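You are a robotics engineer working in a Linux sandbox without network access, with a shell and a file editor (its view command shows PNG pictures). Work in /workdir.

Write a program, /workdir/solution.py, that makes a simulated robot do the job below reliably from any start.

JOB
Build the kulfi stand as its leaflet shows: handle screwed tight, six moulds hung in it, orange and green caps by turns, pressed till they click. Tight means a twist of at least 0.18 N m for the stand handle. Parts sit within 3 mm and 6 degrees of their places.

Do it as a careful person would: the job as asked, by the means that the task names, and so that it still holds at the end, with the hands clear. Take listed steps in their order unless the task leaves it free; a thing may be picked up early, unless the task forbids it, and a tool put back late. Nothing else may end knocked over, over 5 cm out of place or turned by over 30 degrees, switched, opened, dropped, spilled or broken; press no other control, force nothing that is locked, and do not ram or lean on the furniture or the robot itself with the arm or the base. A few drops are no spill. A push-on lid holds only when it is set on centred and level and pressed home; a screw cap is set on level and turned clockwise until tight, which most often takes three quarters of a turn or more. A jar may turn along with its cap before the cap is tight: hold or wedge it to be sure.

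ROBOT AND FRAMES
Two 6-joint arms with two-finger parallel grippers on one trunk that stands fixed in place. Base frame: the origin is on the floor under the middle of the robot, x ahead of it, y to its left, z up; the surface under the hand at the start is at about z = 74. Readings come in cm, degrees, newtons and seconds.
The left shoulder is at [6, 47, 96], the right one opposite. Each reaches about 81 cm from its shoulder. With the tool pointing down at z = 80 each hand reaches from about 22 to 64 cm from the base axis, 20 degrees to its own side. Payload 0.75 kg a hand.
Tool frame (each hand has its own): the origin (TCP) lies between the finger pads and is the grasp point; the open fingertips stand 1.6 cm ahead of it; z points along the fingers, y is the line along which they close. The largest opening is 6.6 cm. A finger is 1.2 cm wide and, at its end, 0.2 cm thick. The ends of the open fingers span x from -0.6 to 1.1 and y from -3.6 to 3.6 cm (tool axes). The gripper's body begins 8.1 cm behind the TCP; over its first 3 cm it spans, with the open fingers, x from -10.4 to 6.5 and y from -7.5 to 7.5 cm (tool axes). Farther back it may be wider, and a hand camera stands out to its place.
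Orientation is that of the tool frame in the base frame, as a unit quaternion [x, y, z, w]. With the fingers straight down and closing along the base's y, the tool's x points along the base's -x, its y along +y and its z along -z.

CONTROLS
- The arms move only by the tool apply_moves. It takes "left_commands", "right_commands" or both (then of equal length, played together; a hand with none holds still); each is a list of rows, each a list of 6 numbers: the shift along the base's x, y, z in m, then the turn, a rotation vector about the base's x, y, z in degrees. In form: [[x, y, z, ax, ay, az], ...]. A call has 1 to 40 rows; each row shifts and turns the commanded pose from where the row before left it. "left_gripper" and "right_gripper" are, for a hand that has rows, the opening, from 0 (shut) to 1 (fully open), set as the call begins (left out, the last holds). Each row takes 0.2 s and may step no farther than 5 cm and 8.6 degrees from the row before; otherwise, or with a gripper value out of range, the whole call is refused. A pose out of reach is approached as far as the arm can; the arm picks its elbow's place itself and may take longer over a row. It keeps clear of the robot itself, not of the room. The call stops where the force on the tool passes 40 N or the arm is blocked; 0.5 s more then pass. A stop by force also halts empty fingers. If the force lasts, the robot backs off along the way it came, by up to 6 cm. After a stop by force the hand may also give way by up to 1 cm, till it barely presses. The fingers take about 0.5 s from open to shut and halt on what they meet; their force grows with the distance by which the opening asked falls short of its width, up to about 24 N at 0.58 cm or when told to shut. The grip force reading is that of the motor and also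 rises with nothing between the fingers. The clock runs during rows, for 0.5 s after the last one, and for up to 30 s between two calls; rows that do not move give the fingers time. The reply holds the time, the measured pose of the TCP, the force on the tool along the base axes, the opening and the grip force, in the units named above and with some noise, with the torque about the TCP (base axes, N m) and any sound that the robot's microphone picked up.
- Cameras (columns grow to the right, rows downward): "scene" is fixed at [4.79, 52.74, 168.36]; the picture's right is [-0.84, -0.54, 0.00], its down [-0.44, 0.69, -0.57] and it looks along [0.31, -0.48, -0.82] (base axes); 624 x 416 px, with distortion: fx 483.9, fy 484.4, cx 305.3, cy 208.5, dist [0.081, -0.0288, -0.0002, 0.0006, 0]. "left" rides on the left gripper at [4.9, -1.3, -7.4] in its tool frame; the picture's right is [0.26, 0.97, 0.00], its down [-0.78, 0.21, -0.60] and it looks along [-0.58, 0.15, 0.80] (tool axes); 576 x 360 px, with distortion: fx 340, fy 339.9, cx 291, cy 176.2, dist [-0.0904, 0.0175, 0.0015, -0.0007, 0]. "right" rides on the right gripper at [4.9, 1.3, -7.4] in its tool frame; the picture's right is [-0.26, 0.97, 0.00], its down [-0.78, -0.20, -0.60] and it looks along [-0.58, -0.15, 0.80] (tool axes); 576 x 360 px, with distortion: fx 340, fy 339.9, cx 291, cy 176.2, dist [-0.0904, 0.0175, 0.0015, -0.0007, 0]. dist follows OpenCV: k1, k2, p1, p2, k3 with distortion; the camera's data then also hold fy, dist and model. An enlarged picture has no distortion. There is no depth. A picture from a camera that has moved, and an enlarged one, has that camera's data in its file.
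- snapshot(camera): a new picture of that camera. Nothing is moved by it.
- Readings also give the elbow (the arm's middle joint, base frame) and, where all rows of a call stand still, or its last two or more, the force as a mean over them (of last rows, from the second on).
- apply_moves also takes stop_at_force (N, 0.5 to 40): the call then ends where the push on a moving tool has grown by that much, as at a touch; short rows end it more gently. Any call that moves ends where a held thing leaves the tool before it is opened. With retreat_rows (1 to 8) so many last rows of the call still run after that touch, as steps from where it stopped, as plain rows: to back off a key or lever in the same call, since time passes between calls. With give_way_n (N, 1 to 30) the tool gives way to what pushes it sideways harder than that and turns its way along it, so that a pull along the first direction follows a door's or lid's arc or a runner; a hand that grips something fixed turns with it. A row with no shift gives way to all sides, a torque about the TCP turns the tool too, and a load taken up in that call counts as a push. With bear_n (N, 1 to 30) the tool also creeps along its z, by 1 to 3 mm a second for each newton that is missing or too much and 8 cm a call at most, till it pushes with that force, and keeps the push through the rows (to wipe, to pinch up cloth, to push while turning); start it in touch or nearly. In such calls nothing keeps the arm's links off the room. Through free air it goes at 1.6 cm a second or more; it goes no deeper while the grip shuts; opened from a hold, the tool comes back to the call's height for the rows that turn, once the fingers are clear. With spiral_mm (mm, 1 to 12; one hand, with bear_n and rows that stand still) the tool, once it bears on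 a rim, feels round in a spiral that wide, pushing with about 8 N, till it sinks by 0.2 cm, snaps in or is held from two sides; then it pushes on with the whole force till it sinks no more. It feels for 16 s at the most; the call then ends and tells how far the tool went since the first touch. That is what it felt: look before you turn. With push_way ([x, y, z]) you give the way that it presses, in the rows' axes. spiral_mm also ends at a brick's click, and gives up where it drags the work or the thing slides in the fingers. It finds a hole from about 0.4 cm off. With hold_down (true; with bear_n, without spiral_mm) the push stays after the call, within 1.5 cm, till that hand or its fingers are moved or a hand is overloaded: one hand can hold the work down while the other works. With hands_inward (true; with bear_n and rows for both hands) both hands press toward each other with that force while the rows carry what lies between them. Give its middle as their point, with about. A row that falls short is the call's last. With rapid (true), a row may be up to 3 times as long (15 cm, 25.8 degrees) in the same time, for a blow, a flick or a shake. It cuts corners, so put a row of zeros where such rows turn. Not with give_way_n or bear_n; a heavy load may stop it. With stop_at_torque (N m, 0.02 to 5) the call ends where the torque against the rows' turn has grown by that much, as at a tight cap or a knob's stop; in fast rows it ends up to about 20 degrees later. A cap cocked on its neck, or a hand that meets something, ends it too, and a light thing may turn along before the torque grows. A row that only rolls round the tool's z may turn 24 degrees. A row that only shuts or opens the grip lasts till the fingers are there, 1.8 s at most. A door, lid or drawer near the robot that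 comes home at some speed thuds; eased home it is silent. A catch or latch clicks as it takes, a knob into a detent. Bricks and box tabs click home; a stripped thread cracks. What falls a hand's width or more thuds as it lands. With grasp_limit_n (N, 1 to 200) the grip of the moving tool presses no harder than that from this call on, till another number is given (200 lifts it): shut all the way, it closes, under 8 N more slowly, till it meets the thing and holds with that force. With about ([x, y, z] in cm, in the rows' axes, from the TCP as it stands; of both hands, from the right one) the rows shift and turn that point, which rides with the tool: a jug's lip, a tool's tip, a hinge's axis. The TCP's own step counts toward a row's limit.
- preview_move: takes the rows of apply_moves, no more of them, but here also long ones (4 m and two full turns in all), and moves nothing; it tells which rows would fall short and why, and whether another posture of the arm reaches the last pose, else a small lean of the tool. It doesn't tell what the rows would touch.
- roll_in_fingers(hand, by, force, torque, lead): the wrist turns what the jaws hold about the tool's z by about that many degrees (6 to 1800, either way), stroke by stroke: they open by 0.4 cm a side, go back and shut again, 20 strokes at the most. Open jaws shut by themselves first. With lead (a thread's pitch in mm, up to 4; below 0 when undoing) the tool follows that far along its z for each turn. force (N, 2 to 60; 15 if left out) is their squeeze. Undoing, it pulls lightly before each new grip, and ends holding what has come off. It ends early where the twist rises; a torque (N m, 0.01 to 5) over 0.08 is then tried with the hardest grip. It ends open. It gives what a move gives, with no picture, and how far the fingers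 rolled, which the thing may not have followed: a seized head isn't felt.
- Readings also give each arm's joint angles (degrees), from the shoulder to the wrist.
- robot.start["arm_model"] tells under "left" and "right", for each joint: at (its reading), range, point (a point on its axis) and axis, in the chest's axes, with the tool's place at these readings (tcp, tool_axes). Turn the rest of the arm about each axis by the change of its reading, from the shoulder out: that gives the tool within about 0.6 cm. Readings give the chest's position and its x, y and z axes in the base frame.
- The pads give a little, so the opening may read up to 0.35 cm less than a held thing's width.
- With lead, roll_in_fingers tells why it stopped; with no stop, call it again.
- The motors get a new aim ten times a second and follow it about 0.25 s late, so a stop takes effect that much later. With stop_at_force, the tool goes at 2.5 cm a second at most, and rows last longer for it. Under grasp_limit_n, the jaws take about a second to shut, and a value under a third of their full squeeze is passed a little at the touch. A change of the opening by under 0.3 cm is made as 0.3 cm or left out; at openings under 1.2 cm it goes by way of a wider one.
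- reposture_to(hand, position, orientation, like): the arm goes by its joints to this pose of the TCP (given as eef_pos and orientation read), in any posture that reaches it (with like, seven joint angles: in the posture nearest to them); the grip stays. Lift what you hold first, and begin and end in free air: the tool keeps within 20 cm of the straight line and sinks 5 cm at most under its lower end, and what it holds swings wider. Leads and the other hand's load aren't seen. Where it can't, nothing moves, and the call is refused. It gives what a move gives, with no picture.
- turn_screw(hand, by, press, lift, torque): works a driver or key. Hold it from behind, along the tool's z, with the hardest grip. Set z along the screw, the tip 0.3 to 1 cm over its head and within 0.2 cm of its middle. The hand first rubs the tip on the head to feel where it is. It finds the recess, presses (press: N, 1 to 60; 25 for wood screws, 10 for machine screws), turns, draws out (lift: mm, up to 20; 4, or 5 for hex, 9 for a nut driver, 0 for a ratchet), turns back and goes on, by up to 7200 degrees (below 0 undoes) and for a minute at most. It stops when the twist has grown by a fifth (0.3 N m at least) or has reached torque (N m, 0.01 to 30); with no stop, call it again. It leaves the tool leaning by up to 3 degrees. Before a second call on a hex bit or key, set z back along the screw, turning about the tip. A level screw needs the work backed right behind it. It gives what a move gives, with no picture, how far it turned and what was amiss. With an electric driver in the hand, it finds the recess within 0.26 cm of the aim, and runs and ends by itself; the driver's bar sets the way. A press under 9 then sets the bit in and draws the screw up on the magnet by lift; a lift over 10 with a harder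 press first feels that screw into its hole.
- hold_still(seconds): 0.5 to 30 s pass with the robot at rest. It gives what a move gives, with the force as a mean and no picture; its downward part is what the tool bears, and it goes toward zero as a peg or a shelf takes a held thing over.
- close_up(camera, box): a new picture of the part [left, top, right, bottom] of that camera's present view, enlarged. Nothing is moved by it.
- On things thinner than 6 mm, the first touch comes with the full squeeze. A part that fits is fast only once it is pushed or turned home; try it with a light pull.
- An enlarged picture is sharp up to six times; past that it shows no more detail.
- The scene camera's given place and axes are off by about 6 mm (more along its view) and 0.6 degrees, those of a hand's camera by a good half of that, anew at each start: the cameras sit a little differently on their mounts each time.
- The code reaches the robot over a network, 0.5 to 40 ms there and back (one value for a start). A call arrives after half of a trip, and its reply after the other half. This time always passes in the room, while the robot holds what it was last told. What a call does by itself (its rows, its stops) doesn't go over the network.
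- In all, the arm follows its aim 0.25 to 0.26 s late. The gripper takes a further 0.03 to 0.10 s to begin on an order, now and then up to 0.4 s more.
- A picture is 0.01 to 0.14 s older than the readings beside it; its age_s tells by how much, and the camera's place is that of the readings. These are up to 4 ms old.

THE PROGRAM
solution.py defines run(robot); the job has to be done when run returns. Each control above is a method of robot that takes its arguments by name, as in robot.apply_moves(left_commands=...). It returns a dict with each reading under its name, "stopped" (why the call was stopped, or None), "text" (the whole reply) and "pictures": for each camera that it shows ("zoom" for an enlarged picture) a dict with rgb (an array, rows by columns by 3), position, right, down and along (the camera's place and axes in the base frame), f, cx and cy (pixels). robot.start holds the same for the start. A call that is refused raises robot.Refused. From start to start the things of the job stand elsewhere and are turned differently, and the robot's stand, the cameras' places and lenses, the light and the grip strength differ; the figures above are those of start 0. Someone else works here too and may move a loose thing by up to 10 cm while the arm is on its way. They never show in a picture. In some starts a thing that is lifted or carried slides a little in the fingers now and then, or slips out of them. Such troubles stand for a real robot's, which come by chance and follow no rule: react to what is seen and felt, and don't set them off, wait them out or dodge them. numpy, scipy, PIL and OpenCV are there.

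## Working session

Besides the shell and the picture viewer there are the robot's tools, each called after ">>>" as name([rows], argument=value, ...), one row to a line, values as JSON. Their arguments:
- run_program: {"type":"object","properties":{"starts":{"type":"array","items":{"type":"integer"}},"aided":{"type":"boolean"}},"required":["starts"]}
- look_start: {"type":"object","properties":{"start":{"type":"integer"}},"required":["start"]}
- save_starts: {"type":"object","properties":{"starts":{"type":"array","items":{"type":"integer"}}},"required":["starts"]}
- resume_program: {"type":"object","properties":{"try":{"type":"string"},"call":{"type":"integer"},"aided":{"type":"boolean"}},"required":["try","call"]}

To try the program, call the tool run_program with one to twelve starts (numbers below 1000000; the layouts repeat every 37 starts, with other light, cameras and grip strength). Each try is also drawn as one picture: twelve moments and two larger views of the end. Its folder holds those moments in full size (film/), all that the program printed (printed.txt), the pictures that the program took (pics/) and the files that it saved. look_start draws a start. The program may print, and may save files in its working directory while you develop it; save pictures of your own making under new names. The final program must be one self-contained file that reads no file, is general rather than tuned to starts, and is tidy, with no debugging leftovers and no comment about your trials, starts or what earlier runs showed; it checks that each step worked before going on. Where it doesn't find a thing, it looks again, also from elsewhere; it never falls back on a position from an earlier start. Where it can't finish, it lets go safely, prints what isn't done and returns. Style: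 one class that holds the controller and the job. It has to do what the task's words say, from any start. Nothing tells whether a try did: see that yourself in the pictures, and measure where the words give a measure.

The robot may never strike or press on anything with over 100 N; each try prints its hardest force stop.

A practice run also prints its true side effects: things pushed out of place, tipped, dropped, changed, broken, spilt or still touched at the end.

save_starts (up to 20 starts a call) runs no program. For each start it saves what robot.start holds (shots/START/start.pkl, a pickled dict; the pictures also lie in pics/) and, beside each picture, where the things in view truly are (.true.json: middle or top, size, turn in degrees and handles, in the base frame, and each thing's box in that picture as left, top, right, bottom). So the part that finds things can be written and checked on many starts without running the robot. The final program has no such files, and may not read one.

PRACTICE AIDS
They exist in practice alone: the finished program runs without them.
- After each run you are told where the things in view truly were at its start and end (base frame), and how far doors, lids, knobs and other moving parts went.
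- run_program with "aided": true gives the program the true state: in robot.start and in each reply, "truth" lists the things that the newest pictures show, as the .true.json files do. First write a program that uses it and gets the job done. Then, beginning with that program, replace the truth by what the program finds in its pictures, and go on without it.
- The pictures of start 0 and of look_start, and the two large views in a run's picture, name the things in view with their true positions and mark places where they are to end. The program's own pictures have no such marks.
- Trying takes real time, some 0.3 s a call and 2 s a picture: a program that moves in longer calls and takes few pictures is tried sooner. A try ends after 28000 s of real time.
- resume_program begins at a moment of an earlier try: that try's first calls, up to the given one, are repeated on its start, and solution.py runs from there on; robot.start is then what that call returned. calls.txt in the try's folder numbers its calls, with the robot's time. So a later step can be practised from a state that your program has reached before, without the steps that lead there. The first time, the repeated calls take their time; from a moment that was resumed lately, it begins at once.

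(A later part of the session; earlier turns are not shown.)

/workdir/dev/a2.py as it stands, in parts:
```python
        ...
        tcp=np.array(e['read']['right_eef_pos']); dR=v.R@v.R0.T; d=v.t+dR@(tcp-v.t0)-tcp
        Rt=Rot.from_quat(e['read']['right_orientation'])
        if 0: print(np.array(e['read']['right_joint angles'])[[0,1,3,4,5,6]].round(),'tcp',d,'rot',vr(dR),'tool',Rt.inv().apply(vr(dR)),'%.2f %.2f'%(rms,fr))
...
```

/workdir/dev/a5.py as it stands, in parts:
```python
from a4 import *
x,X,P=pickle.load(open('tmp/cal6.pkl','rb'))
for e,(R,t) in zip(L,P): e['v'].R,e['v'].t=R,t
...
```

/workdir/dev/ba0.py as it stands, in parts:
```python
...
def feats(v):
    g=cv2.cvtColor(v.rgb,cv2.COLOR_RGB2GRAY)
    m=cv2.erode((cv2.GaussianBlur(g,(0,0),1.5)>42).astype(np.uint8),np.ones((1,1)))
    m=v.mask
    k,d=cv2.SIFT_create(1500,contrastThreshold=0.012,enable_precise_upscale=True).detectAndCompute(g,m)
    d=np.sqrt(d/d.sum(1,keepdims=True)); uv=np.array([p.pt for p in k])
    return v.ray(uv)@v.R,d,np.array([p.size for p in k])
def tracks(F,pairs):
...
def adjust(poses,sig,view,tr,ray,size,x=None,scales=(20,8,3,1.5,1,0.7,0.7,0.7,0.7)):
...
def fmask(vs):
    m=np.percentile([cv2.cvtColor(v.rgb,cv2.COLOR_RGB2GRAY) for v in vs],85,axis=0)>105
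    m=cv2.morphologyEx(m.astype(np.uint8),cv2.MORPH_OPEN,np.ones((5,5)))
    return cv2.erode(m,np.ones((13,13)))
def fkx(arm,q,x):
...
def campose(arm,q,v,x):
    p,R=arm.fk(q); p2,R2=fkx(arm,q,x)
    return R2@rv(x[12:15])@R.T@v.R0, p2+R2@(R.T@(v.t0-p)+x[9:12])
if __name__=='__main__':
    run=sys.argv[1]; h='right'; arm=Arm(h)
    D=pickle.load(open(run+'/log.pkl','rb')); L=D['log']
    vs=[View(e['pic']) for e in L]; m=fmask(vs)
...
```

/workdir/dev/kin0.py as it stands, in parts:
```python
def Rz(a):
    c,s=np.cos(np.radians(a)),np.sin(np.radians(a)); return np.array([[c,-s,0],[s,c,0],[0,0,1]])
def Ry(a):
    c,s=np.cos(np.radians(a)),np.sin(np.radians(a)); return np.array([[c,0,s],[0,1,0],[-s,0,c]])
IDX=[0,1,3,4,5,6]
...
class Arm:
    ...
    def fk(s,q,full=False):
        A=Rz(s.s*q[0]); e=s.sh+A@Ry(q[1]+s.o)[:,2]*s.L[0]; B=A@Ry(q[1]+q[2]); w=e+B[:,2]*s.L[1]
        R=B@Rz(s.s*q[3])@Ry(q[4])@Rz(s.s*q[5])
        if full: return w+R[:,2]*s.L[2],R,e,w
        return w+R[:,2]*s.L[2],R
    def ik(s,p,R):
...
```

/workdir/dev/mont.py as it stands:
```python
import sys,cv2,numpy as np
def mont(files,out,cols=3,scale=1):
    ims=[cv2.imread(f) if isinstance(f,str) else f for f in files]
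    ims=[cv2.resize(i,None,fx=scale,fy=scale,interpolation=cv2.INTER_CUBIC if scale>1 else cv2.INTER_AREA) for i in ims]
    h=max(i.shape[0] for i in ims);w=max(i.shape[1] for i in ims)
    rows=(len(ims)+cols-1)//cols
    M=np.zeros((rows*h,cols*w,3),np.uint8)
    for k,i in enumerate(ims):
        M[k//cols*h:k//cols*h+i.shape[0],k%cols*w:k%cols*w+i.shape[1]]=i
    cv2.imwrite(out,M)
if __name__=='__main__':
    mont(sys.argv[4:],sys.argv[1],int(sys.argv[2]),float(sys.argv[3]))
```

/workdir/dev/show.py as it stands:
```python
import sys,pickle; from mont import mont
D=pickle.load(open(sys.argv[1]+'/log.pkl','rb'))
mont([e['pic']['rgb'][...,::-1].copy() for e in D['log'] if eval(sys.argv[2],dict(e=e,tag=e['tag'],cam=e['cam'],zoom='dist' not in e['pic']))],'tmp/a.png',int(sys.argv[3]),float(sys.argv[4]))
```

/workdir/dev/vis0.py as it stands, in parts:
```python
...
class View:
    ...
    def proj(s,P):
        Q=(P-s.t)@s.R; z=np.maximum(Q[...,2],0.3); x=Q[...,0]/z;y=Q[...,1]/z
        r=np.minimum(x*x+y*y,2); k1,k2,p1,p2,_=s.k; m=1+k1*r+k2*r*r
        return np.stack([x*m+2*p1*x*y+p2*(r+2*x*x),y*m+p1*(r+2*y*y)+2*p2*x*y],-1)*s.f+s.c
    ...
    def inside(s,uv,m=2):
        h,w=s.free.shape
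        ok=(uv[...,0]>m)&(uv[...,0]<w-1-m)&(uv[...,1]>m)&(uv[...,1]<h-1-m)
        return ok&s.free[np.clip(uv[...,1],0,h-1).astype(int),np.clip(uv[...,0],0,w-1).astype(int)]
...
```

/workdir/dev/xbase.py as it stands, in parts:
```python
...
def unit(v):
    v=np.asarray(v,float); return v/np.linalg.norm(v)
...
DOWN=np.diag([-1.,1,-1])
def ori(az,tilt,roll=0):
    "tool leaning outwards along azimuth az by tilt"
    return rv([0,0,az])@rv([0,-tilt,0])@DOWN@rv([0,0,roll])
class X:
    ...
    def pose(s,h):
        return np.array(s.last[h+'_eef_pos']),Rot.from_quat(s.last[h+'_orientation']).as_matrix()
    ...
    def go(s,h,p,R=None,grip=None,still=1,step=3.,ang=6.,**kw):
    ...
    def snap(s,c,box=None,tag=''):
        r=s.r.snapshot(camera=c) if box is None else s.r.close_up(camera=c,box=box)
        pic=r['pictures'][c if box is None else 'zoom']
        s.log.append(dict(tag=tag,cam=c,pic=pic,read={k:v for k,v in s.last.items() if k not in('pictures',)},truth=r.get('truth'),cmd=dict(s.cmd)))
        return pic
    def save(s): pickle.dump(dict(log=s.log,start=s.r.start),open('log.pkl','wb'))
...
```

View /workdir/tmp/a.png

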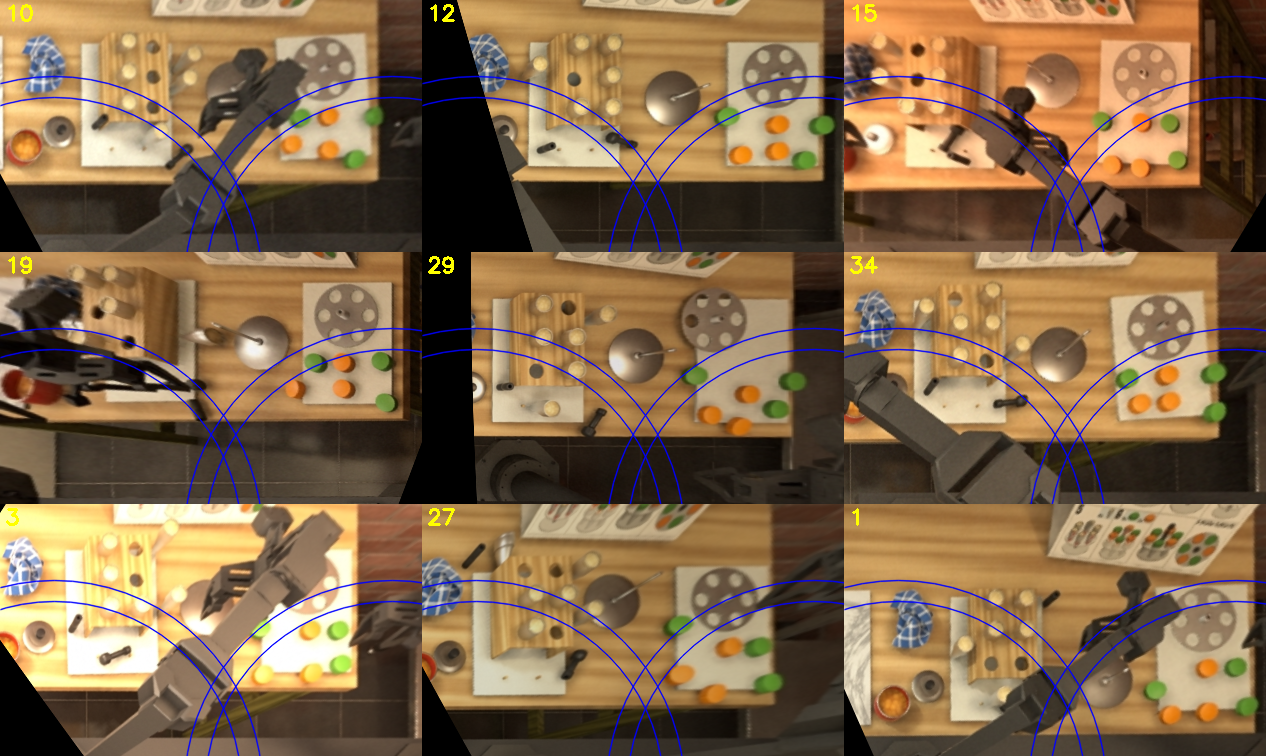

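```bash
cd /workdir
cat > dev/e4.py <<'E'
def look_q(arm,h,target,dist,az,el,roll,up=0.3):
    s=arm.s; c=np.array([4.9,1.3*s,-7.4]); ray=unit(unit([-0.58,-0.15*s,0.80])+up*np.array([0.78,0.2*s,0.6]))
    R0=DOWN; d0=R0@ray; A=Rot.align_vectors([[0,0,-1]],[d0])[0].as_matrix()
    R=Rz(az)@Ry(-el)@Rz(roll)@A@R0
    return np.array(target)-R@ray*dist-R@c,R
def run(robot):
    x=X(robot); arms={h:Arm(h) for h in('left','right')}
    def Q(h): return np.array(x.last[h+'_joint angles'])[IDX]
    def Qp(h): return min(arms[h].ik(*x.pose(h)),key=lambda a:abs(a-Q(h)).sum())
    def rep(h,p,R,low=86):
        S=arms[h].ik(np.array(p,float),R); S=[q for q in S if q[4]>12]
        pts=np.array([p+R@[a,b,c] for a in(-11,7) for b in(-8,8) for c in(-8,-20)]+[p+2*R[:,2]])
        if not S or pts[:,2].min()<low: print('skip',p); return False
        q=min(S,key=lambda a:abs(a-Q(h)).sum())
        try: x.last=robot.reposture_to(hand=h,position=list(p),orientation=list(Rot.from_matrix(R).as_quat()),like=list(np.insert(q,2,0)))
        except robot.Refused as e: print('refused',e); return False
        x.cmd[h]=(np.array(p,float),R); x.last=robot.hold_still(seconds=0.5); return True
    rep('right',[30,-45,108],ori(0,0)); rep('left',[35,40,108],ori(0,0))
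    fr=[]
    for h,ps in(('left',[([36,30,100],-30,0),([52,12,100],-38,10),([55,5,100],-40,40)]),('right',[([45,-20,100],30,20)])):
        for p,az,t in ps:
            if not rep(h,np.array(p,float),ori(az,t)): continue
            q0=min(arms[h].ik(*x.cmd[h]),key=lambda a:abs(a-Q(h)).sum()); sc=np.array([.5,1,1,.6,.6,.6])
            seq=[3,3.2,3.4,3.5,3.55,3.3,3,2.6,2.2,1.8,1.4,1,.6,.2,0,-.1,-.15,.2,.6,1,1.4,1.8,2.2,2.6,3]
            for k in seq:
                q=q0+k*sc*[1,-1,1,1,1,1]; x.go(h,*arms[h].fk(q),still=0); fr.append((h,q,Qp(h),x.last['time_s'],x.last[h+'_contact_force']))
            for s in(0.5,2,10):
                x.last=robot.hold_still(seconds=s); fr.append((h,q,Qp(h),x.last['time_s'],x.last[h+'_contact_force']))
        rep(h,[32,-45*arms[h].s,108],ori(0,0))
    pickle.dump(fr,open('fr.pkl','wb'))
    if abs(robot.start['right_eef_pos'][0]-RX)<0.5:
        for h,c in(('left',[50,22,76]),('right',[52,-18,76])):
            s=arms[h].s
            for az,el,roll,dist in((0,25,0,50),(-30,30,40,48),(30,30,-40,48),(0,45,0,42),(30,15,30,36),(-30,15,-40,36),(0,30,70,45),(0,30,-70,45),(50,45,0,36),(-50,45,0,36),(0,10,0,30)):
                if rep(h,*look_q(arms[h],h,c,dist,az+s*25,el,roll)): x.snap(h,tag='cal')
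            rep(h,*look_q(arms[h],h,[52,-s*5,74],30,s*40,20,0))
            for g in(0,0.2,.33,0.5,0.67,.85,1):
                x.go(h,x.cmd[h][0],grip=g,still=4); x.snap(h,tag='finger')
            rep(h,[32,-45*s,108],ori(0,0))
        R=ori(-48,52); p=np.array([48,2,93.])
        rep('left',p,R)
        for az,el,dist in((75,45,40),(60,20,40)):
            if not rep('right',*look_q(arms['right'],'right',p-R[:,2]*7,dist,az,el,0,0.15)): continue
            for roll in range(-150,166,30) if el>30 else range(165,-166,-30):
                x.go('left',p,R@Rz(roll),still=3); x.snap('right',box=[130,25,450,225],tag='grip')
        x.save()
    print('\n'*3000)
E
python3 - <<'E'
import pickle
S=pickle.load(open('/workdir/shots/2/start.pkl','rb'))
open('/workdir/solution.py','w').write(''.join(open('/workdir/dev/'+f).read() for f in('xbase.py','kin0.py','e4.py'))+'RX=%r\n'%S['right_eef_pos'][0])
print(S['right_eef_pos'],pickle.load(open('/workdir/shots/8/start.pkl','rb'))['right_eef_pos'])
print({k:v for k,v in S['pictures']['left'].items() if k!='rgb'})
E
```

```text
[37.81, -17.74, 99.34] [34.28, -8.85, 103.89]
{'position': array([ 25.28,  17.43, 119.24]), 'right': array([-0.2566,  0.9665,  0.0097]), 'down': array([0.7808, 0.2013, 0.5914]), 'along': array([ 0.5696,  0.1593, -0.8063]), 'f': 340.0, 'cx': 291.0, 'cy': 176.2, 'fy': 339.9, 'dist': array([-0.0904,  0.0175,  0.0015, -0.0007,  0.    ]), 'model': 'radial', 'age_s': 0.114}
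```

>>> run_program(starts=[2,8], aided=true)

```text
start 2: the program ran to its end; ended at 278 s after 254 calls; force stops 0; side effects: none; picture: runs/007_start2/film.png
truly, at the start (base frame, cm): kulfi stand foot middle [54.9, 2.1, 79.1], turned -130.0 degrees; black sleeve middle [36.7, 30.0, 77.7], turned 78.0 degrees; holed disc middle [61.9, -31.6, 75.8], turned -6.0 degrees; kulfi mould middle [49.9, 34.2, 79.5], turned 88.0 degrees; kulfi mould middle [57.9, 33.9, 79.5], turned 88.0 degrees; kulfi mould middle [65.7, 40.4, 79.1], turned -53.0 degrees; kulfi mould middle [49.3, 13.5, 75.7], turned -4.0 degrees; kulfi mould middle [62.0, 17.8, 79.1], turned -16.0 degrees; kulfi mould middle [65.6, 25.7, 79.5], turned 88.0 degrees; stand handle middle [43.3, 23.5, 76.1], turned 147.0 degrees; orange cap middle [34.4, -17.4, 75.6], turned -62.0 degrees; green cap middle [36.4, -32.9, 75.6], turned 89.0 degrees; orange cap middle [34.7, -25.3, 75.6], turned -171.0 degrees; green cap middle [43.1, -12.8, 75.6], turned 2.0 degrees; orange cap middle [43.7, -25.2, 75.6], turned 89.0 degrees; green cap middle [43.9, -34.9, 75.6], turned 165.0 degrees
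truly, at the end (base frame, cm): kulfi stand foot middle [54.9, 2.1, 79.1], turned -130.0 degrees; black sleeve middle [36.7, 30.0, 77.7], turned 78.0 degrees; holed disc middle [61.9, -31.6, 75.8], turned -6.0 degrees; kulfi mould middle [49.9, 34.2, 79.5], turned 88.0 degrees; kulfi mould middle [57.9, 33.9, 79.5], turned 88.0 degrees; kulfi mould middle [65.7, 40.4, 79.1], turned -53.0 degrees; kulfi mould middle [49.3, 13.5, 75.7], turned -4.0 degrees; kulfi mould middle [62.0, 17.8, 79.1], turned -16.0 degrees; kulfi mould middle [65.6, 25.7, 79.5], turned 88.0 degrees; stand handle middle [43.3, 23.5, 76.1], turned 147.0 degrees; orange cap middle [34.4, -17.4, 75.6], turned -62.0 degrees; green cap middle [36.4, -32.9, 75.6], turned 89.0 degrees; orange cap middle [34.7, -25.3, 75.6], turned -171.0 degrees; green cap middle [43.1, -12.8, 75.6], turned 2.0 degrees; orange cap middle [43.7, -25.2, 75.6], turned 89.0 degrees; green cap middle [43.9, -34.9, 75.6], turned 165.0 degrees

start 8: the program ran to its end; ended at 148 s after 128 calls; force stops 0; side effects: none; picture: runs/007_start8/film.png
truly, at the start (base frame, cm): kulfi stand foot middle [43.3, -1.2, 79.1], turned 92.0 degrees; black sleeve middle [49.2, 18.8, 77.7], turned -111.0 degrees; holed disc middle [55.8, -24.4, 75.8], turned -89.0 degrees; kulfi mould middle [46.2, 39.7, 79.1], turned -172.0 degrees; kulfi mould middle [53.2, 45.9, 75.7], turned -159.0 degrees; kulfi mould middle [58.4, 33.6, 79.5], turned 99.0 degrees; kulfi mould middle [43.9, 23.2, 79.5], turned 99.0 degrees; kulfi mould middle [51.8, 24.5, 79.5], turned 99.0 degrees; kulfi mould middle [59.7, 25.7, 79.5], turned 99.0 degrees; stand handle middle [34.2, 23.9, 76.1], turned -119.0 degrees; orange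 cap middle [31.3, -15.8, 75.6], turned -1.0 degrees; green cap middle [32.2, -36.7, 75.3], turned -89.0 degrees; orange cap middle [33.0, -28.3, 75.6], turned 56.0 degrees; green cap middle [39.4, -15.2, 75.6], turned 4.0 degrees; orange cap middle [42.3, -24.5, 75.6], turned 91.0 degrees; green cap middle [42.5, -32.3, 75.6], turned 91.0 degrees
truly, at the end (base frame, cm): kulfi stand foot middle [43.3, -1.2, 79.1], turned 92.0 degrees; holed disc middle [55.8, -24.4, 75.8], turned -89.0 degrees; kulfi mould middle [46.2, 39.7, 79.1], turned -172.0 degrees; kulfi mould middle [53.2, 45.9, 75.7], turned -159.0 degrees; kulfi mould middle [58.4, 33.6, 79.5], turned 99.0 degrees; stand handle middle [34.2, 23.9, 76.1], turned -119.0 degrees; orange cap middle [31.3, -15.8, 75.6], turned -1.0 degrees; green cap middle [32.2, -36.7, 75.3], turned -89.0 degrees; orange cap middle [33.0, -28.3, 75.6], turned 56.0 degrees; green cap middle [39.4, -15.2, 75.6], turned 4.0 degrees; orange cap middle [42.3, -24.5, 75.6], turned 91.0 degrees; green cap middle [42.5, -32.3, 75.6], turned 91.0 degrees; tiffin lid middle [38.0, 49.8, 75.4], turned 90.0 degrees; red tiffin tin middle [32.9, 60.2, 76.3], turned -90.0 degrees; mould board middle [46.7, 27.7, 77.4], turned -81.0 degrees; blue napkin middle [55.6, 54.5, 76.4], its own corners [[55.7, 56.2, 74.1], [64.5, 52.6, 74.5], [60.5, 60.1, 74.1], [50.1, 60.1, 74.1]], 14% lying open
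```

```bash
cd /workdir && cat runs/007_start2/printed.txt | head; cat > dev/a8.py <<'E'
from vis0 import *
for r in sys.argv[1:]:
    F=pickle.load(open(r+'/fr.pkl','rb'))
    for b in range(0,len(F),28):
        B=F[b:b+28]; print(B[0][0],B[0][1].round())
        if r==sys.argv[1] and b in(0,56):
            for i,(h,q,qr,t,f) in enumerate(B):
                if b==0 or i>22: print('  %5.1f'%t,(q-B[0][1])[:2],qr-q,f)
        else:
            L=np.array([qr-q for h,q,qr,t,f in B]); print('   up',L[[0,1,4,24,27]].T.round(2).tolist(),'\n   down',L[[14,16]].T.round(2).tolist())
E
python3 dev/a8.py runs/007_start2 runs/007_start8
```

```text
skip [48.  2. 93.]
skip [ 39.66  -2.49 126.83]








left [ 31.  -5. 107.   2.  80.   1.]
    7.6 [0. 0.] [-0.22  2.17 -0.59 -0.38 -0.2  -0.03] [4.9, -2.4, 0.3]
    8.3 [ 0.1 -0.2] [-0.14  2.02 -0.35 -0.42 -0.19  0.02] [5.3, -2.7, 0.4]
    9.1 [ 0.2 -0.4] [ 0.04  1.88 -0.22 -0.41 -0.34  0.16] [4.9, -2.7, 0.7]
    9.8 [ 0.25 -0.5 ] [-0.09  1.92 -0.26 -0.11 -0.39 -0.06] [4.2, -3.0, 1.1]
   10.5 [ 0.27 -0.55] [-0.11  1.81 -0.19 -0.14 -0.38 -0.08] [4.5, -2.3, 0.5]
   11.2 [ 0.15 -0.3 ] [-0.03  1.58  0.1   0.04 -0.18  0.02] [3.8, -2.6, 1.0]
   11.9 [0. 0.] [-0.17  1.31  0.37  0.2   0.01 -0.09] [0.2, -1.7, -0.5]
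   12.6 [-0.2  0.4] [-0.17  0.87  0.79  0.37  0.06 -0.04] [-3.1, 1.4, -2.2]
   13.3 [-0.4  0.8] [-0.2   0.43  1.    0.32  0.01 -0.09] [-3.8, 1.7, -2.0]
   14.0 [-0.6  1.2] [0.05 0.25 0.65 0.29 0.27 0.16] [-4.0, 2.6, -1.8]
   14.8 [-0.8  1.6] [-0.03  0.13  0.75  0.28  0.12 -0.31] [-4.5, 2.2, -1.7]
   15.5 [-1.  2.] [0.15 0.29 0.71 0.06 0.36 0.01] [-4.0, 2.3, -1.4]
   16.2 [-1.2  2.4] [ 0.08  0.04  1.09  0.18  0.03 -0.  ] [-3.9, 2.5, -0.8]
   16.9 [-1.4  2.8] [ 0.06 -0.01  1.21  0.18 -0.21  0.07] [-4.4, 2.6, -1.5]
   17.6 [-1.5  3. ] [ 0.13 -0.14  1.37  0.3  -0.12  0.16] [-4.4, 2.6, -1.7]
   18.5 [-1.55  3.1 ] [ 0.02 -0.05  1.22  0.3  -0.22  0.07] [-3.8, 2.2, -1.8]
   19.2 [-1.57  3.15] [ 0.06 -0.03  1.15 -0.04 -0.17  0.08] [-3.9, 2.2, -1.8]
   19.9 [-1.4  2.8] [-0.01  0.32  0.79 -0.25 -0.37  0.2 ] [-1.9, 2.0, -1.4]
   20.7 [-1.2  2.4] [-0.14  0.79  0.35 -0.09 -0.51 -0.05] [0.4, 0.2, 0.0]
   21.4 [-1.  2.] [-0.28  1.04  0.1  -0.21 -0.3  -0.12] [2.5, -0.8, 0.7]
   22.1 [-0.8  1.6] [-0.24  1.48 -0.14 -0.03 -0.14 -0.23] [3.9, -2.5, 0.0]
   22.8 [-0.6  1.2] [-0.15  1.98 -0.28 -0.22 -0.15 -0.2 ] [4.6, -3.0, 1.4]
   23.5 [-0.4  0.8] [-0.16  1.87 -0.06 -0.31 -0.43 -0.28] [3.8, -3.3, 0.9]
   24.4 [-0.2  0.4] [-0.01  1.86 -0.12 -0.41 -0.16 -0.19] [4.8, -2.2, 0.3]
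   25.1 [0. 0.] [-0.18  1.79 -0.08 -0.3  -0.48 -0.11] [4.4, -2.6, 0.0]
   26.1 [0. 0.] [-0.26  1.78 -0.12 -0.15 -0.35  0.02] [4.9, -3.0, 1.4]
   28.6 [0. 0.] [-0.26  1.78 -0.12 -0.15 -0.35  0.02] [5.0, -3.4, 1.0]
   39.1 [0. 0.] [-0.25  1.77 -0.1  -0.15 -0.35  0.03] [5.2, -2.3, -0.2]
left [39. 40. 38.  2. 93.  1.]
   up [[-0.24, -0.28, -0.07, -0.12, -0.11], [2.67, 2.81, 2.87, 2.38, 2.41], [0.45, 0.21, 0.07, 0.86, 0.78], [-0.41, 0.01, -0.27, -0.25, -0.26], [-0.58, -0.06, -0.32, -0.51, -0.47], [-0.4, -0.25, -0.08, 0.13, 0.14]] 
   down [[0.23, 0.26], [0.26, 0.41], [0.76, 0.64], [0.24, -0.0], [0.27, 0.09], [0.08, 0.23]]
left [42. 31. 63.  1. 48.  3.]
   94.4 [-0.2  0.4] [-0.13  2.83  0.35 -0.53 -0.66  0.23] [7.1, -6.5, 0.7]
   95.1 [0. 0.] [-0.01  2.91  0.09 -0.58 -0.37  0.38] [6.3, -6.3, 0.6]
   96.1 [0. 0.] [-0.    2.89  0.13 -0.59 -0.4   0.39] [5.9, -6.6, -0.7]
   98.6 [0. 0.] [-0.    2.89  0.13 -0.59 -0.4   0.39] [7.9, -5.7, 0.0]
  109.1 [0. 0.] [ 0.    2.87  0.16 -0.59 -0.41  0.4 ] [8.5, -6.2, 0.7]
right [37.  7. 94. -0. 61.  8.]
   up [[-0.0, 0.01, -0.08, -0.1, -0.09], [2.14, 2.17, 2.22, 2.15, 2.14], [-0.28, -0.17, -0.12, 0.05, 0.07], [-0.37, 0.04, -0.14, -0.17, -0.18], [-0.15, -0.01, -0.22, -0.18, -0.19], [0.04, 0.1, -0.04, -0.24, -0.23]] 
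   down [[0.19, 0.13], [0.28, 0.23], [0.76, 0.66], [0.07, 0.0], [0.63, 0.42], [0.24, 0.34]]
left [ 31.  -5. 107.   2.  80.   1.]
   up [[-0.13, 0.06, 0.06, -0.19, -0.18], [1.38, 1.33, 1.68, 1.45, 1.43], [0.14, 0.21, -0.16, 0.05, 0.08], [-0.08, -0.25, -0.47, -0.19, -0.19], [-0.35, -0.36, -0.19, -0.28, -0.3], [-0.33, 0.18, 0.16, -0.39, -0.39]] 
   down [[-0.03, 0.05], [-0.04, 0.06], [0.82, 0.81], [0.32, 0.18], [0.44, 0.03], [-0.22, -0.09]]
left [39. 40. 38.  2. 93.  1.]
   up [[-0.29, -0.31, -0.12, -0.1, -0.07], [3.09, 2.78, 2.74, 2.51, 2.68], [-0.45, 0.06, 0.12, 0.44, 0.17], [-0.19, -0.17, -0.04, -0.34, -0.41], [-0.17, -0.06, 0.05, -0.2, 0.06], [-0.28, -0.19, -0.1, -0.36, -0.33]] 
   down [[0.23, 0.15], [0.36, 0.64], [0.88, 0.35], [0.05, 0.2], [-0.13, 0.32], [0.17, 0.1]]
left [42. 31. 63.  1. 48.  3.]
   up [[-0.22, -0.22, -0.07, -0.19, -0.14], [2.74, 2.72, 2.57, 2.66, 2.7], [0.11, 0.28, 0.23, 0.32, 0.22], [-0.33, -0.1, -0.24, -0.15, -0.19], [-0.49, -0.5, -0.39, -0.39, -0.21], [-0.1, -0.22, 0.02, -0.37, -0.15]] 
   down [[0.13, 0.15], [0.38, 0.53], [0.88, 0.58], [0.23, 0.12], [0.22, 0.3], [0.13, 0.25]]
right [37.  7. 94. -0. 61.  8.]
   up [[-0.2, -0.11, -0.17, 0.05, 0.03], [2.14, 2.32, 2.22, 2.28, 2.22], [-0.05, -0.33, -0.08, -0.22, -0.18], [-0.33, -0.38, -0.02, -0.28, -0.22], [-0.39, 0.18, -0.05, -0.03, 0.09], [-0.06, 0.01, -0.17, 0.32, 0.27]] 
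   down [[0.06, 0.12], [0.33, 0.18], [0.53, 0.76], [0.11, 0.08], [0.54, 0.23], [0.32, 0.3]]
```

```bash
cd /workdir && python3 - <<'E'
s=open('dev/e4.py').read()
a=s.index("    fr=[]"); b=s.index("    pickle.dump(fr")
s=s[:a]+'''    fr=[]; h='left'
    rep(h,np.array([50,15,100.]),ori(-36,15))
    q0=min(arms[h].ik(*x.cmd[h]),key=lambda a:abs(a-Q(h)).sum()); sc=np.array([.5,1,1,.6,.6,.6])
    def note(t): print(t,'%.1f'%x.last['time_s'],Qp(h)-q,Q(h),x.pose(h)[0]-x.cmd[h][0])
    for k in [3,3,3,3,3,3.2,3.4,3.6,3.8,4,4.2,4.4,4.6]:
        q=q0+k*sc*[1,-1,1,1,1,1]; x.go(h,*arms[h].fk(q),still=0); note('go  %.1f'%k)
        x.last=robot.hold_still(seconds=.5); note('hold    ')
    for k in range(4):
        x.go(h,*arms[h].fk(q),still=5); note('still5')
    for k in range(4):
        x.go('right',*x.cmd['right'],still=1); note('other')
    rep(h,[32,45,108],ori(0,0))
'''+s[b:]
s=s.replace("p=np.array([48,2,93.])","p=np.array([48,2,96.])").replace("((75,45,40),(60,20,40))","((75,48,38),(55,35,38))").replace("if el>30","if el>40").replace("(0,0.2,.33,0.5,0.67,.85,1)","(0,1)")
open('dev/e5.py','w').write(s)
open('solution.py','w').write(''.join(open('dev/'+f).read() for f in('xbase.py','kin0.py','e5.py'))+'RX=37.81\n')
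E
```

```text
(no output)
```

>>> run_program(starts=[2], aided=true)

```text
start 2: the program ran to its end; ended at 160 s after 150 calls; force stops 0; side effects: none; picture: runs/008_start2/film.png
truly, at the start (base frame, cm): kulfi stand foot middle [54.9, 2.1, 79.1], turned -130.0 degrees; black sleeve middle [36.7, 30.0, 77.7], turned 78.0 degrees; holed disc middle [61.9, -31.6, 75.8], turned -6.0 degrees; kulfi mould middle [49.9, 34.2, 79.5], turned 88.0 degrees; kulfi mould middle [57.9, 33.9, 79.5], turned 88.0 degrees; kulfi mould middle [65.7, 40.4, 79.1], turned -53.0 degrees; kulfi mould middle [49.3, 13.5, 75.7], turned -4.0 degrees; kulfi mould middle [62.0, 17.8, 79.1], turned -16.0 degrees; kulfi mould middle [65.6, 25.7, 79.5], turned 88.0 degrees; stand handle middle [43.3, 23.5, 76.1], turned 147.0 degrees; orange cap middle [34.4, -17.4, 75.6], turned -62.0 degrees; green cap middle [36.4, -32.9, 75.6], turned 89.0 degrees; orange cap middle [34.7, -25.3, 75.6], turned -171.0 degrees; green cap middle [43.1, -12.8, 75.6], turned 2.0 degrees; orange cap middle [43.7, -25.2, 75.6], turned 89.0 degrees; green cap middle [43.9, -34.9, 75.6], turned 165.0 degrees
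truly, at the end (base frame, cm): kulfi stand foot middle [54.9, 2.1, 79.1], turned -130.0 degrees; black sleeve middle [36.7, 30.0, 77.7], turned 78.0 degrees; holed disc middle [61.9, -31.6, 75.8], turned -6.0 degrees; kulfi mould middle [49.9, 34.2, 79.5], turned 88.0 degrees; kulfi mould middle [57.9, 33.9, 79.5], turned 88.0 degrees; kulfi mould middle [65.7, 40.4, 79.1], turned -53.0 degrees; kulfi mould middle [49.3, 13.5, 75.7], turned -4.0 degrees; kulfi mould middle [62.0, 17.8, 79.1], turned -16.0 degrees; kulfi mould middle [65.6, 25.7, 79.5], turned 88.0 degrees; stand handle middle [43.3, 23.5, 76.1], turned 147.0 degrees; orange cap middle [34.4, -17.4, 75.6], turned -62.0 degrees; green cap middle [36.4, -32.9, 75.6], turned 89.0 degrees; green cap middle [43.1, -12.8, 75.6], turned 2.0 degrees; green cap middle [43.9, -34.9, 75.6], turned 165.0 degrees; mould board middle [53.3, 30.1, 77.4], turned -92.0 degrees; cap board middle [49.7, -25.2, 74.4], turned -91.0 degrees
```

```bash
cd /workdir && grep -v '^$' runs/008_start2/printed.txt; python3 dev/show.py runs/008_start2 "tag=='grip'" 6 0.36
```

```text
go  3.0 8.1 [-0.14  3.27 -1.11 -0.47  0.34 -0.09] [37.4 28.  65.1  1.4 76.2  1.6] [ 0.57 -0.07 -2.38]
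hold     9.1 [-0.08  3.18 -1.02 -0.44  0.44 -0.03] [37.4 27.9 65.3  1.4 76.2  1.7] [ 0.47 -0.08 -2.36]
go  3.0 9.8 [-0.08  3.18 -1.02 -0.44  0.44 -0.03] [37.4 27.9 65.3  1.4 76.2  1.7] [ 0.47 -0.08 -2.36]
hold     10.8 [-0.08  3.18 -1.02 -0.44  0.44 -0.03] [37.4 27.9 65.3  1.4 76.2  1.7] [ 0.47 -0.08 -2.36]
go  3.0 11.5 [-0.08  3.18 -1.02 -0.44  0.44 -0.03] [37.4 27.9 65.3  1.4 76.2  1.7] [ 0.47 -0.08 -2.36]
hold     12.5 [-0.08  3.18 -1.02 -0.44  0.44 -0.03] [37.4 27.9 65.3  1.4 76.2  1.7] [ 0.47 -0.08 -2.36]
go  3.0 13.2 [-0.08  3.18 -1.02 -0.44  0.44 -0.03] [37.4 27.9 65.3  1.4 76.2  1.7] [ 0.47 -0.08 -2.36]
hold     14.2 [-0.08  3.18 -1.02 -0.44  0.44 -0.03] [37.4 27.9 65.3  1.4 76.2  1.7] [ 0.47 -0.08 -2.36]
go  3.0 14.9 [-0.08  3.18 -1.02 -0.44  0.44 -0.03] [37.4 27.9 65.3  1.4 76.2  1.7] [ 0.47 -0.08 -2.36]
hold     15.9 [-0.08  3.18 -1.02 -0.44  0.44 -0.03] [37.4 27.9 65.3  1.4 76.2  1.7] [ 0.47 -0.08 -2.36]
go  3.2 16.6 [-0.18  2.83 -0.32 -0.11  0.18 -0.18] [37.4 27.4 66.   1.8 76.2  1.7] [ 0.31  0.01 -2.42]
hold     17.6 [-0.15  2.81 -0.26 -0.12  0.15 -0.16] [37.4 27.4 66.1  1.9 76.2  1.7] [ 0.29  0.   -2.43]
go  3.4 18.4 [-0.18  2.83 -0.2  -0.25 -0.05 -0.21] [37.5 27.2 66.4  1.9 76.1  1.8] [ 0.37  0.03 -2.47]
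hold     19.4 [-0.16  2.74 -0.09 -0.25 -0.07 -0.19] [37.5 27.1 66.5  1.9 76.1  1.8] [ 0.33  0.04 -2.45]
go  3.6 20.1 [-0.17  2.57  0.32 -0.28 -0.47 -0.24] [37.7 26.8 66.9  1.9 75.9  2. ] [ 0.32  0.07 -2.5 ]
hold     21.1 [-0.16  2.54  0.37 -0.28 -0.49 -0.23] [37.7 26.8 67.   1.9 75.9  2. ] [ 0.3   0.07 -2.5 ]
go  3.8 21.8 [-0.19  2.79 -0.07  0.03 -0.21 -0.22] [37.7 26.7 67.   2.3 76.1  2. ] [ 0.33 -0.05 -2.48]
hold     22.8 [-0.2   2.72  0.05  0.14 -0.3  -0.26] [37.7 26.7 67.   2.4 76.2  2. ] [ 0.3  -0.06 -2.48]
go  4.0 23.5 [-0.25  2.83 -0.24  0.02  0.11 -0.32] [37.8 26.5 67.   2.4 76.6  2.2] [ 0.33  0.03 -2.43]
hold     24.5 [-0.22  2.79 -0.18  0.01  0.09 -0.28] [37.8 26.5 67.   2.4 76.6  2.2] [ 0.3   0.02 -2.43]
go  4.2 25.2 [-0.17  2.99 -0.42 -0.1   0.1  -0.14] [38.  26.5 67.   2.4 76.7  2.3] [ 0.37 -0.05 -2.47]
hold     26.2 [-0.17  2.99 -0.42 -0.1   0.1  -0.14] [38.  26.5 67.   2.4 76.7  2.3] [ 0.37 -0.05 -2.47]
go  4.4 26.9 [-0.27  2.59  0.21 -0.22 -0.25 -0.27] [38.  26.  67.8  2.4 76.5  2.3] [ 0.35  0.13 -2.45]
hold     27.9 [-0.27  2.56  0.28 -0.22 -0.28 -0.27] [38.  25.9 67.8  2.4 76.5  2.3] [ 0.34  0.14 -2.46]
go  4.6 28.6 [-0.07  2.49  0.4  -0.39 -0.47 -0.08] [38.2 25.6 68.2  2.4 76.4  2.6] [ 0.27  0.03 -2.45]
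hold     29.6 [-0.07  2.49  0.4  -0.39 -0.47 -0.08] [38.2 25.6 68.2  2.4 76.4  2.6] [ 0.27  0.03 -2.45]
still5 31.4 [-0.06  2.47  0.43 -0.39 -0.48 -0.07] [38.2 25.6 68.2  2.4 76.4  2.6] [ 0.26  0.03 -2.45]
still5 33.1 [-0.06  2.47  0.43 -0.39 -0.48 -0.07] [38.2 25.6 68.2  2.4 76.4  2.6] [ 0.26  0.03 -2.45]
still5 34.8 [-0.06  2.47  0.43 -0.39 -0.48 -0.07] [38.2 25.6 68.2  2.4 76.4  2.6] [ 0.26  0.03 -2.45]
still5 36.5 [-0.06  2.47  0.43 -0.39 -0.48 -0.07] [38.2 25.6 68.2  2.4 76.4  2.6] [ 0.26  0.03 -2.45]
other 37.4 [-0.06  2.47  0.43 -0.39 -0.48 -0.07] [38.2 25.6 68.2  2.4 76.4  2.6] [ 0.26  0.03 -2.45]
other 38.3 [-0.06  2.47  0.43 -0.39 -0.48 -0.07] [38.2 25.6 68.2  2.4 76.4  2.6] [ 0.26  0.03 -2.45]
other 39.2 [-0.06  2.47  0.43 -0.39 -0.48 -0.07] [38.2 25.6 68.2  2.4 76.4  2.6] [ 0.26  0.03 -2.45]
other 40.1 [-0.06  2.47  0.43 -0.39 -0.48 -0.07] [38.2 25.6 68.2  2.4 76.4  2.6] [ 0.26  0.03 -2.45]
skip [ 35.4   -7.1  124.66]
```

View /workdir/tmp/a.png

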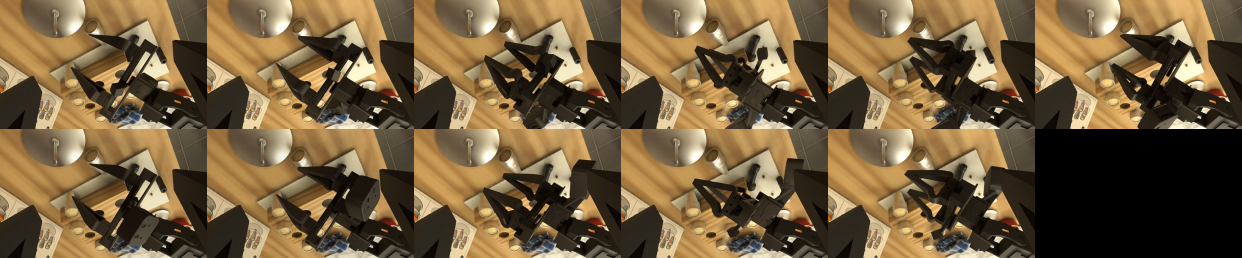

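```bash
cd /workdir && cat > dev/a9.py <<'E'
from ba0 import *
run='runs/008_start2'
D=pickle.load(open(run+'/log.pkl','rb')); L=[e for e in D['log'] if e['cam']!='scene']
arms={h:Arm(h) for h in('left','right')}
def qof(e,h):
    q=np.array(e['read'][h+'_joint angles'])[IDX]
    S=arms[h].ik(np.array(e['read'][h+'_eef_pos']),Rot.from_quat(e['read'][h+'_orientation']).as_matrix())
    return min(S,key=lambda a:abs(a-q).sum()) if S else q
for e in L: e['v']=View(e['pic']); e['q']=qof(e,e['cam'])
import os
if not os.path.exists('tmp/cal8.pkl'):
    S=[e for e in L if e['tag']=='cal']
    for h in arms:
        m=fmask([e['v'] for e in S if e['cam']==h])
        for e in S:
            if e['cam']==h: e['v'].mask=m
    F=[feats(e['v']) for e in S]
    T=tracks(F,[(i,j) for i in range(len(S)) for j in range(i)]); print(len(T[0]),np.bincount(T[0]))
    def poses(x):
        P=[campose(arms[e['cam']],e['q'],e['v'],x[:15] if e['cam']=='left' else x[15:]) for e in S]; return np.array([p[0] for p in P]),np.array([p[1] for p in P])
    base=np.r_[1,2,2,4,4,4,[1]*3,[.4]*3,[.4]*3]
    x,e,X,sd,w0=adjust(poses,np.r_[base,base],*T)
    print(np.median(np.linalg.norm(e,axis=1))); print(x.reshape(2,-1)); print(sd.reshape(2,-1)); print(pickle.load(open('tmp/cal6.pkl','rb'))[0].reshape(2,-1))
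    pickle.dump(x,open('tmp/cal8.pkl','wb'))
x=pickle.load(open('tmp/cal8.pkl','rb')); cal=dict(left=x[:15],right=x[15:])
for e in L: e['v'].R,e['v'].t=campose(arms[e['cam']],e['q'],e['v'],cal[e['cam']])
def carve(G):
    cnt=np.zeros(G.shape[:-1],np.int8)
    for e in L:
        if e['tag']!='grip': continue
        p,R=fkx(arms['left'],qof(e,'left'),cal['left']); v=e['v']
        uv=v.proj(G@R.T+p); h,w=v.free.shape
        bright=v.rgb.astype(int); bright=((bright[...,0]-bright[...,2])>32)|(bright.max(2)>115)
        cnt+=v.inside(uv)&bright[np.clip(uv[...,1]+.5,0,h-1).astype(int),np.clip(uv[...,0]+.5,0,w-1).astype(int)]
    return cnt==0
if __name__=='__main__':
    out=[]
    for z in (1.7,1.5,1.2,.8,.4,0,-.5,-1,-2,-3,-4,-5,-6,-7,-7.5,-8,-8.5,-9,-10,-11,-12,-14,-16,-18):
        xs=np.arange(-12,8,.05);ys=np.arange(-9,9,.05); G=np.stack([*np.meshgrid(xs,ys,indexing='ij'),np.full((len(xs),len(ys)),z)],-1); m=carve(G)
        if z>-7.7:
            s=''
            for sg in(1,-1):
                k=m&(G[...,1]*sg>2)&(abs(G[...,0])<3.5)
                if k.any(): s+=' x %.2f..%.2f y %.2f..%.2f |'%(G[k][:,0].min(),G[k][:,0].max(),abs(G[k][:,1]).min(),abs(G[k][:,1]).max())
            print(z,s)
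        im=np.repeat((~m*255).astype(np.uint8)[...,None],3,2); im[::20,::20]=(0,0,255); im[240,:]=im[:,180]=(255,0,0); im[0]=im[:,0]=128
        cv2.putText(im,str(z),(5,30),0,1,(0,128,0),2); out.append(im)
    mont(out[8:],'tmp/a.png',8,.45)
E
python3 dev/a9.py
```

```text
3803 [428 381 331 349 121 119 200 229 120  92 100 236 270 127 231  50  27 130 101  96  44  21]
0.23651857615743827
[[-0.21  0.34  0.22  2.32 -0.8  -4.55  0.49 -0.09  0.23 -0.03  0.04 -0.51 -0.24  0.38  0.05]
 [ 0.61  0.49 -0.29 -4.05  0.23  2.8  -0.51  0.1  -0.22  0.17  0.07  0.24  0.02 -0.02  0.02]]
[[0.54 0.07 0.07 0.01 0.05 0.4  0.83 0.71 0.71 0.03 0.04 0.06 0.02 0.03 0.4 ]
 [0.54 0.1  0.1  0.02 0.08 0.41 0.83 0.71 0.71 0.05 0.06 0.09 0.04 0.05 0.4 ]]
[[-0.1   0.32  0.23  2.35 -0.81 -4.45  0.4   0.04  0.28  0.02  0.04 -0.53 -0.22  0.35  0.03]
 [ 0.7   0.52 -0.41 -4.04  0.34  2.7  -0.56  0.02 -0.21  0.14  0.08  0.18  0.05 -0.    0.06]]
1.7 
1.5  x 0.35..0.45 y 3.35..3.40 |
1.2  x -0.25..0.80 y 3.40..3.55 | x -0.15..0.85 y 3.35..3.55 |
0.8  x -0.40..0.90 y 3.45..3.80 | x -0.30..0.95 y 3.40..3.75 |
0.4  x -0.55..1.00 y 3.45..4.00 | x -0.50..1.05 y 3.45..3.95 |
0  x -0.70..1.10 y 3.50..4.20 | x -0.65..1.10 y 3.45..4.15 |
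-0.5  x -0.90..1.20 y 3.55..4.50 | x -0.90..1.20 y 3.50..4.45 |
-1  x -1.10..1.30 y 3.60..4.75 | x -1.15..1.35 y 3.55..4.70 |
-2  x -1.50..1.60 y 3.70..5.15 | x -1.55..1.50 y 3.65..5.15 |
-3  x -1.90..2.00 y 3.75..5.60 | x -1.95..1.85 y 3.60..5.60 |
-4  x -2.30..2.15 y 3.45..5.85 | x -2.20..2.35 y 3.70..5.90 |
-5  x -2.65..2.70 y 4.00..5.90 | x -2.60..2.75 y 3.95..5.85 |
-6  x -2.30..2.00 y 3.60..6.35 | x -1.95..2.25 y 3.60..6.30 |
-7  x -2.20..1.95 y 3.70..6.10 | x -1.90..2.20 y 3.65..6.05 |
-7.5  x -2.45..1.95 y 2.00..7.65 | x -2.00..2.30 y 2.05..7.50 |
```

View /workdir/tmp/a.png

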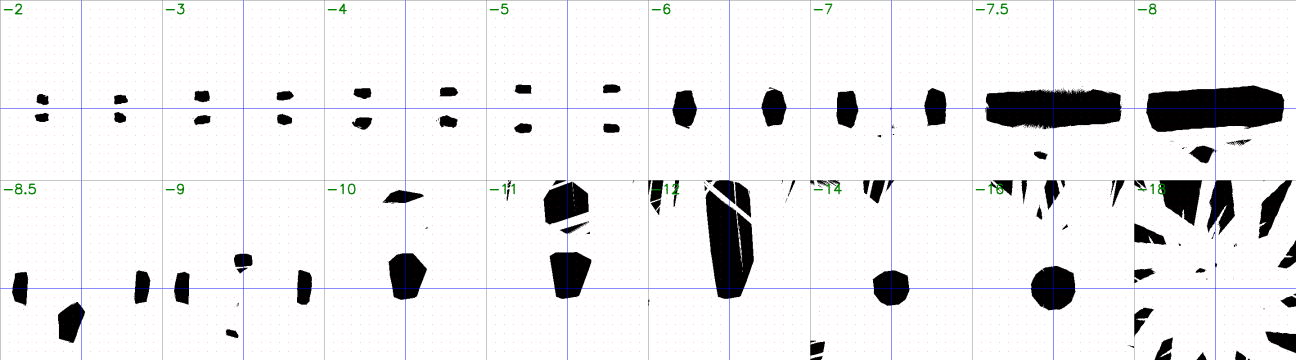

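```bash
cd /workdir && cat > dev/a10.py <<'E'
from a9 import *
from scipy.spatial import ConvexHull
def box(x,y,z): return np.array([[a,b,c] for a in x for b in y for c in z],float)
def finger(s,h): return np.array([[x,s*y,z] for z,x0,x1,t in((1.6,-.2,.85,.25),(0,-.75,1.15,.95),(-2.5,-1.85,1.9,2.25),(-5,-2.7,2.8,2.7),(-6,-2.8,2.8,3.1),(-7.8,-2.4,2.4,3)) for x in(x0,x1) for y in(h,h+t)])
parts=[finger(1,3.3),finger(-1,3.3),box((-2.2,2.2),(-7.6,7.6),(-8,-10.5)),box((2,6.5),(-3.7,1),(-7.4,-11)),np.r_[box((-10.4,-3),(-3,3),(-8.3,-13)),box((-13,-12),(-3,3),(-11,-14))],box((-3,3),(-3,3),(-10,-23))]
out=[]
for i in(3,9,1,7):
    e=[e for e in L if e['tag']=='grip'][i]; p,R=fkx(arms['left'],qof(e,'left'),cal['left']); v=e['v']
    im=(255*(v.rgb[...,::-1]/255.)**.5).astype(np.uint8)
    for P in parts: cv2.polylines(im,[cv2.convexHull(np.int32(v.proj(P@R.T+p)))],True,(255,0,0),1)
    out.append(im)
mont(out,'tmp/a.png',2)
E
python3 dev/a10.py
```

```text
(no output)
```

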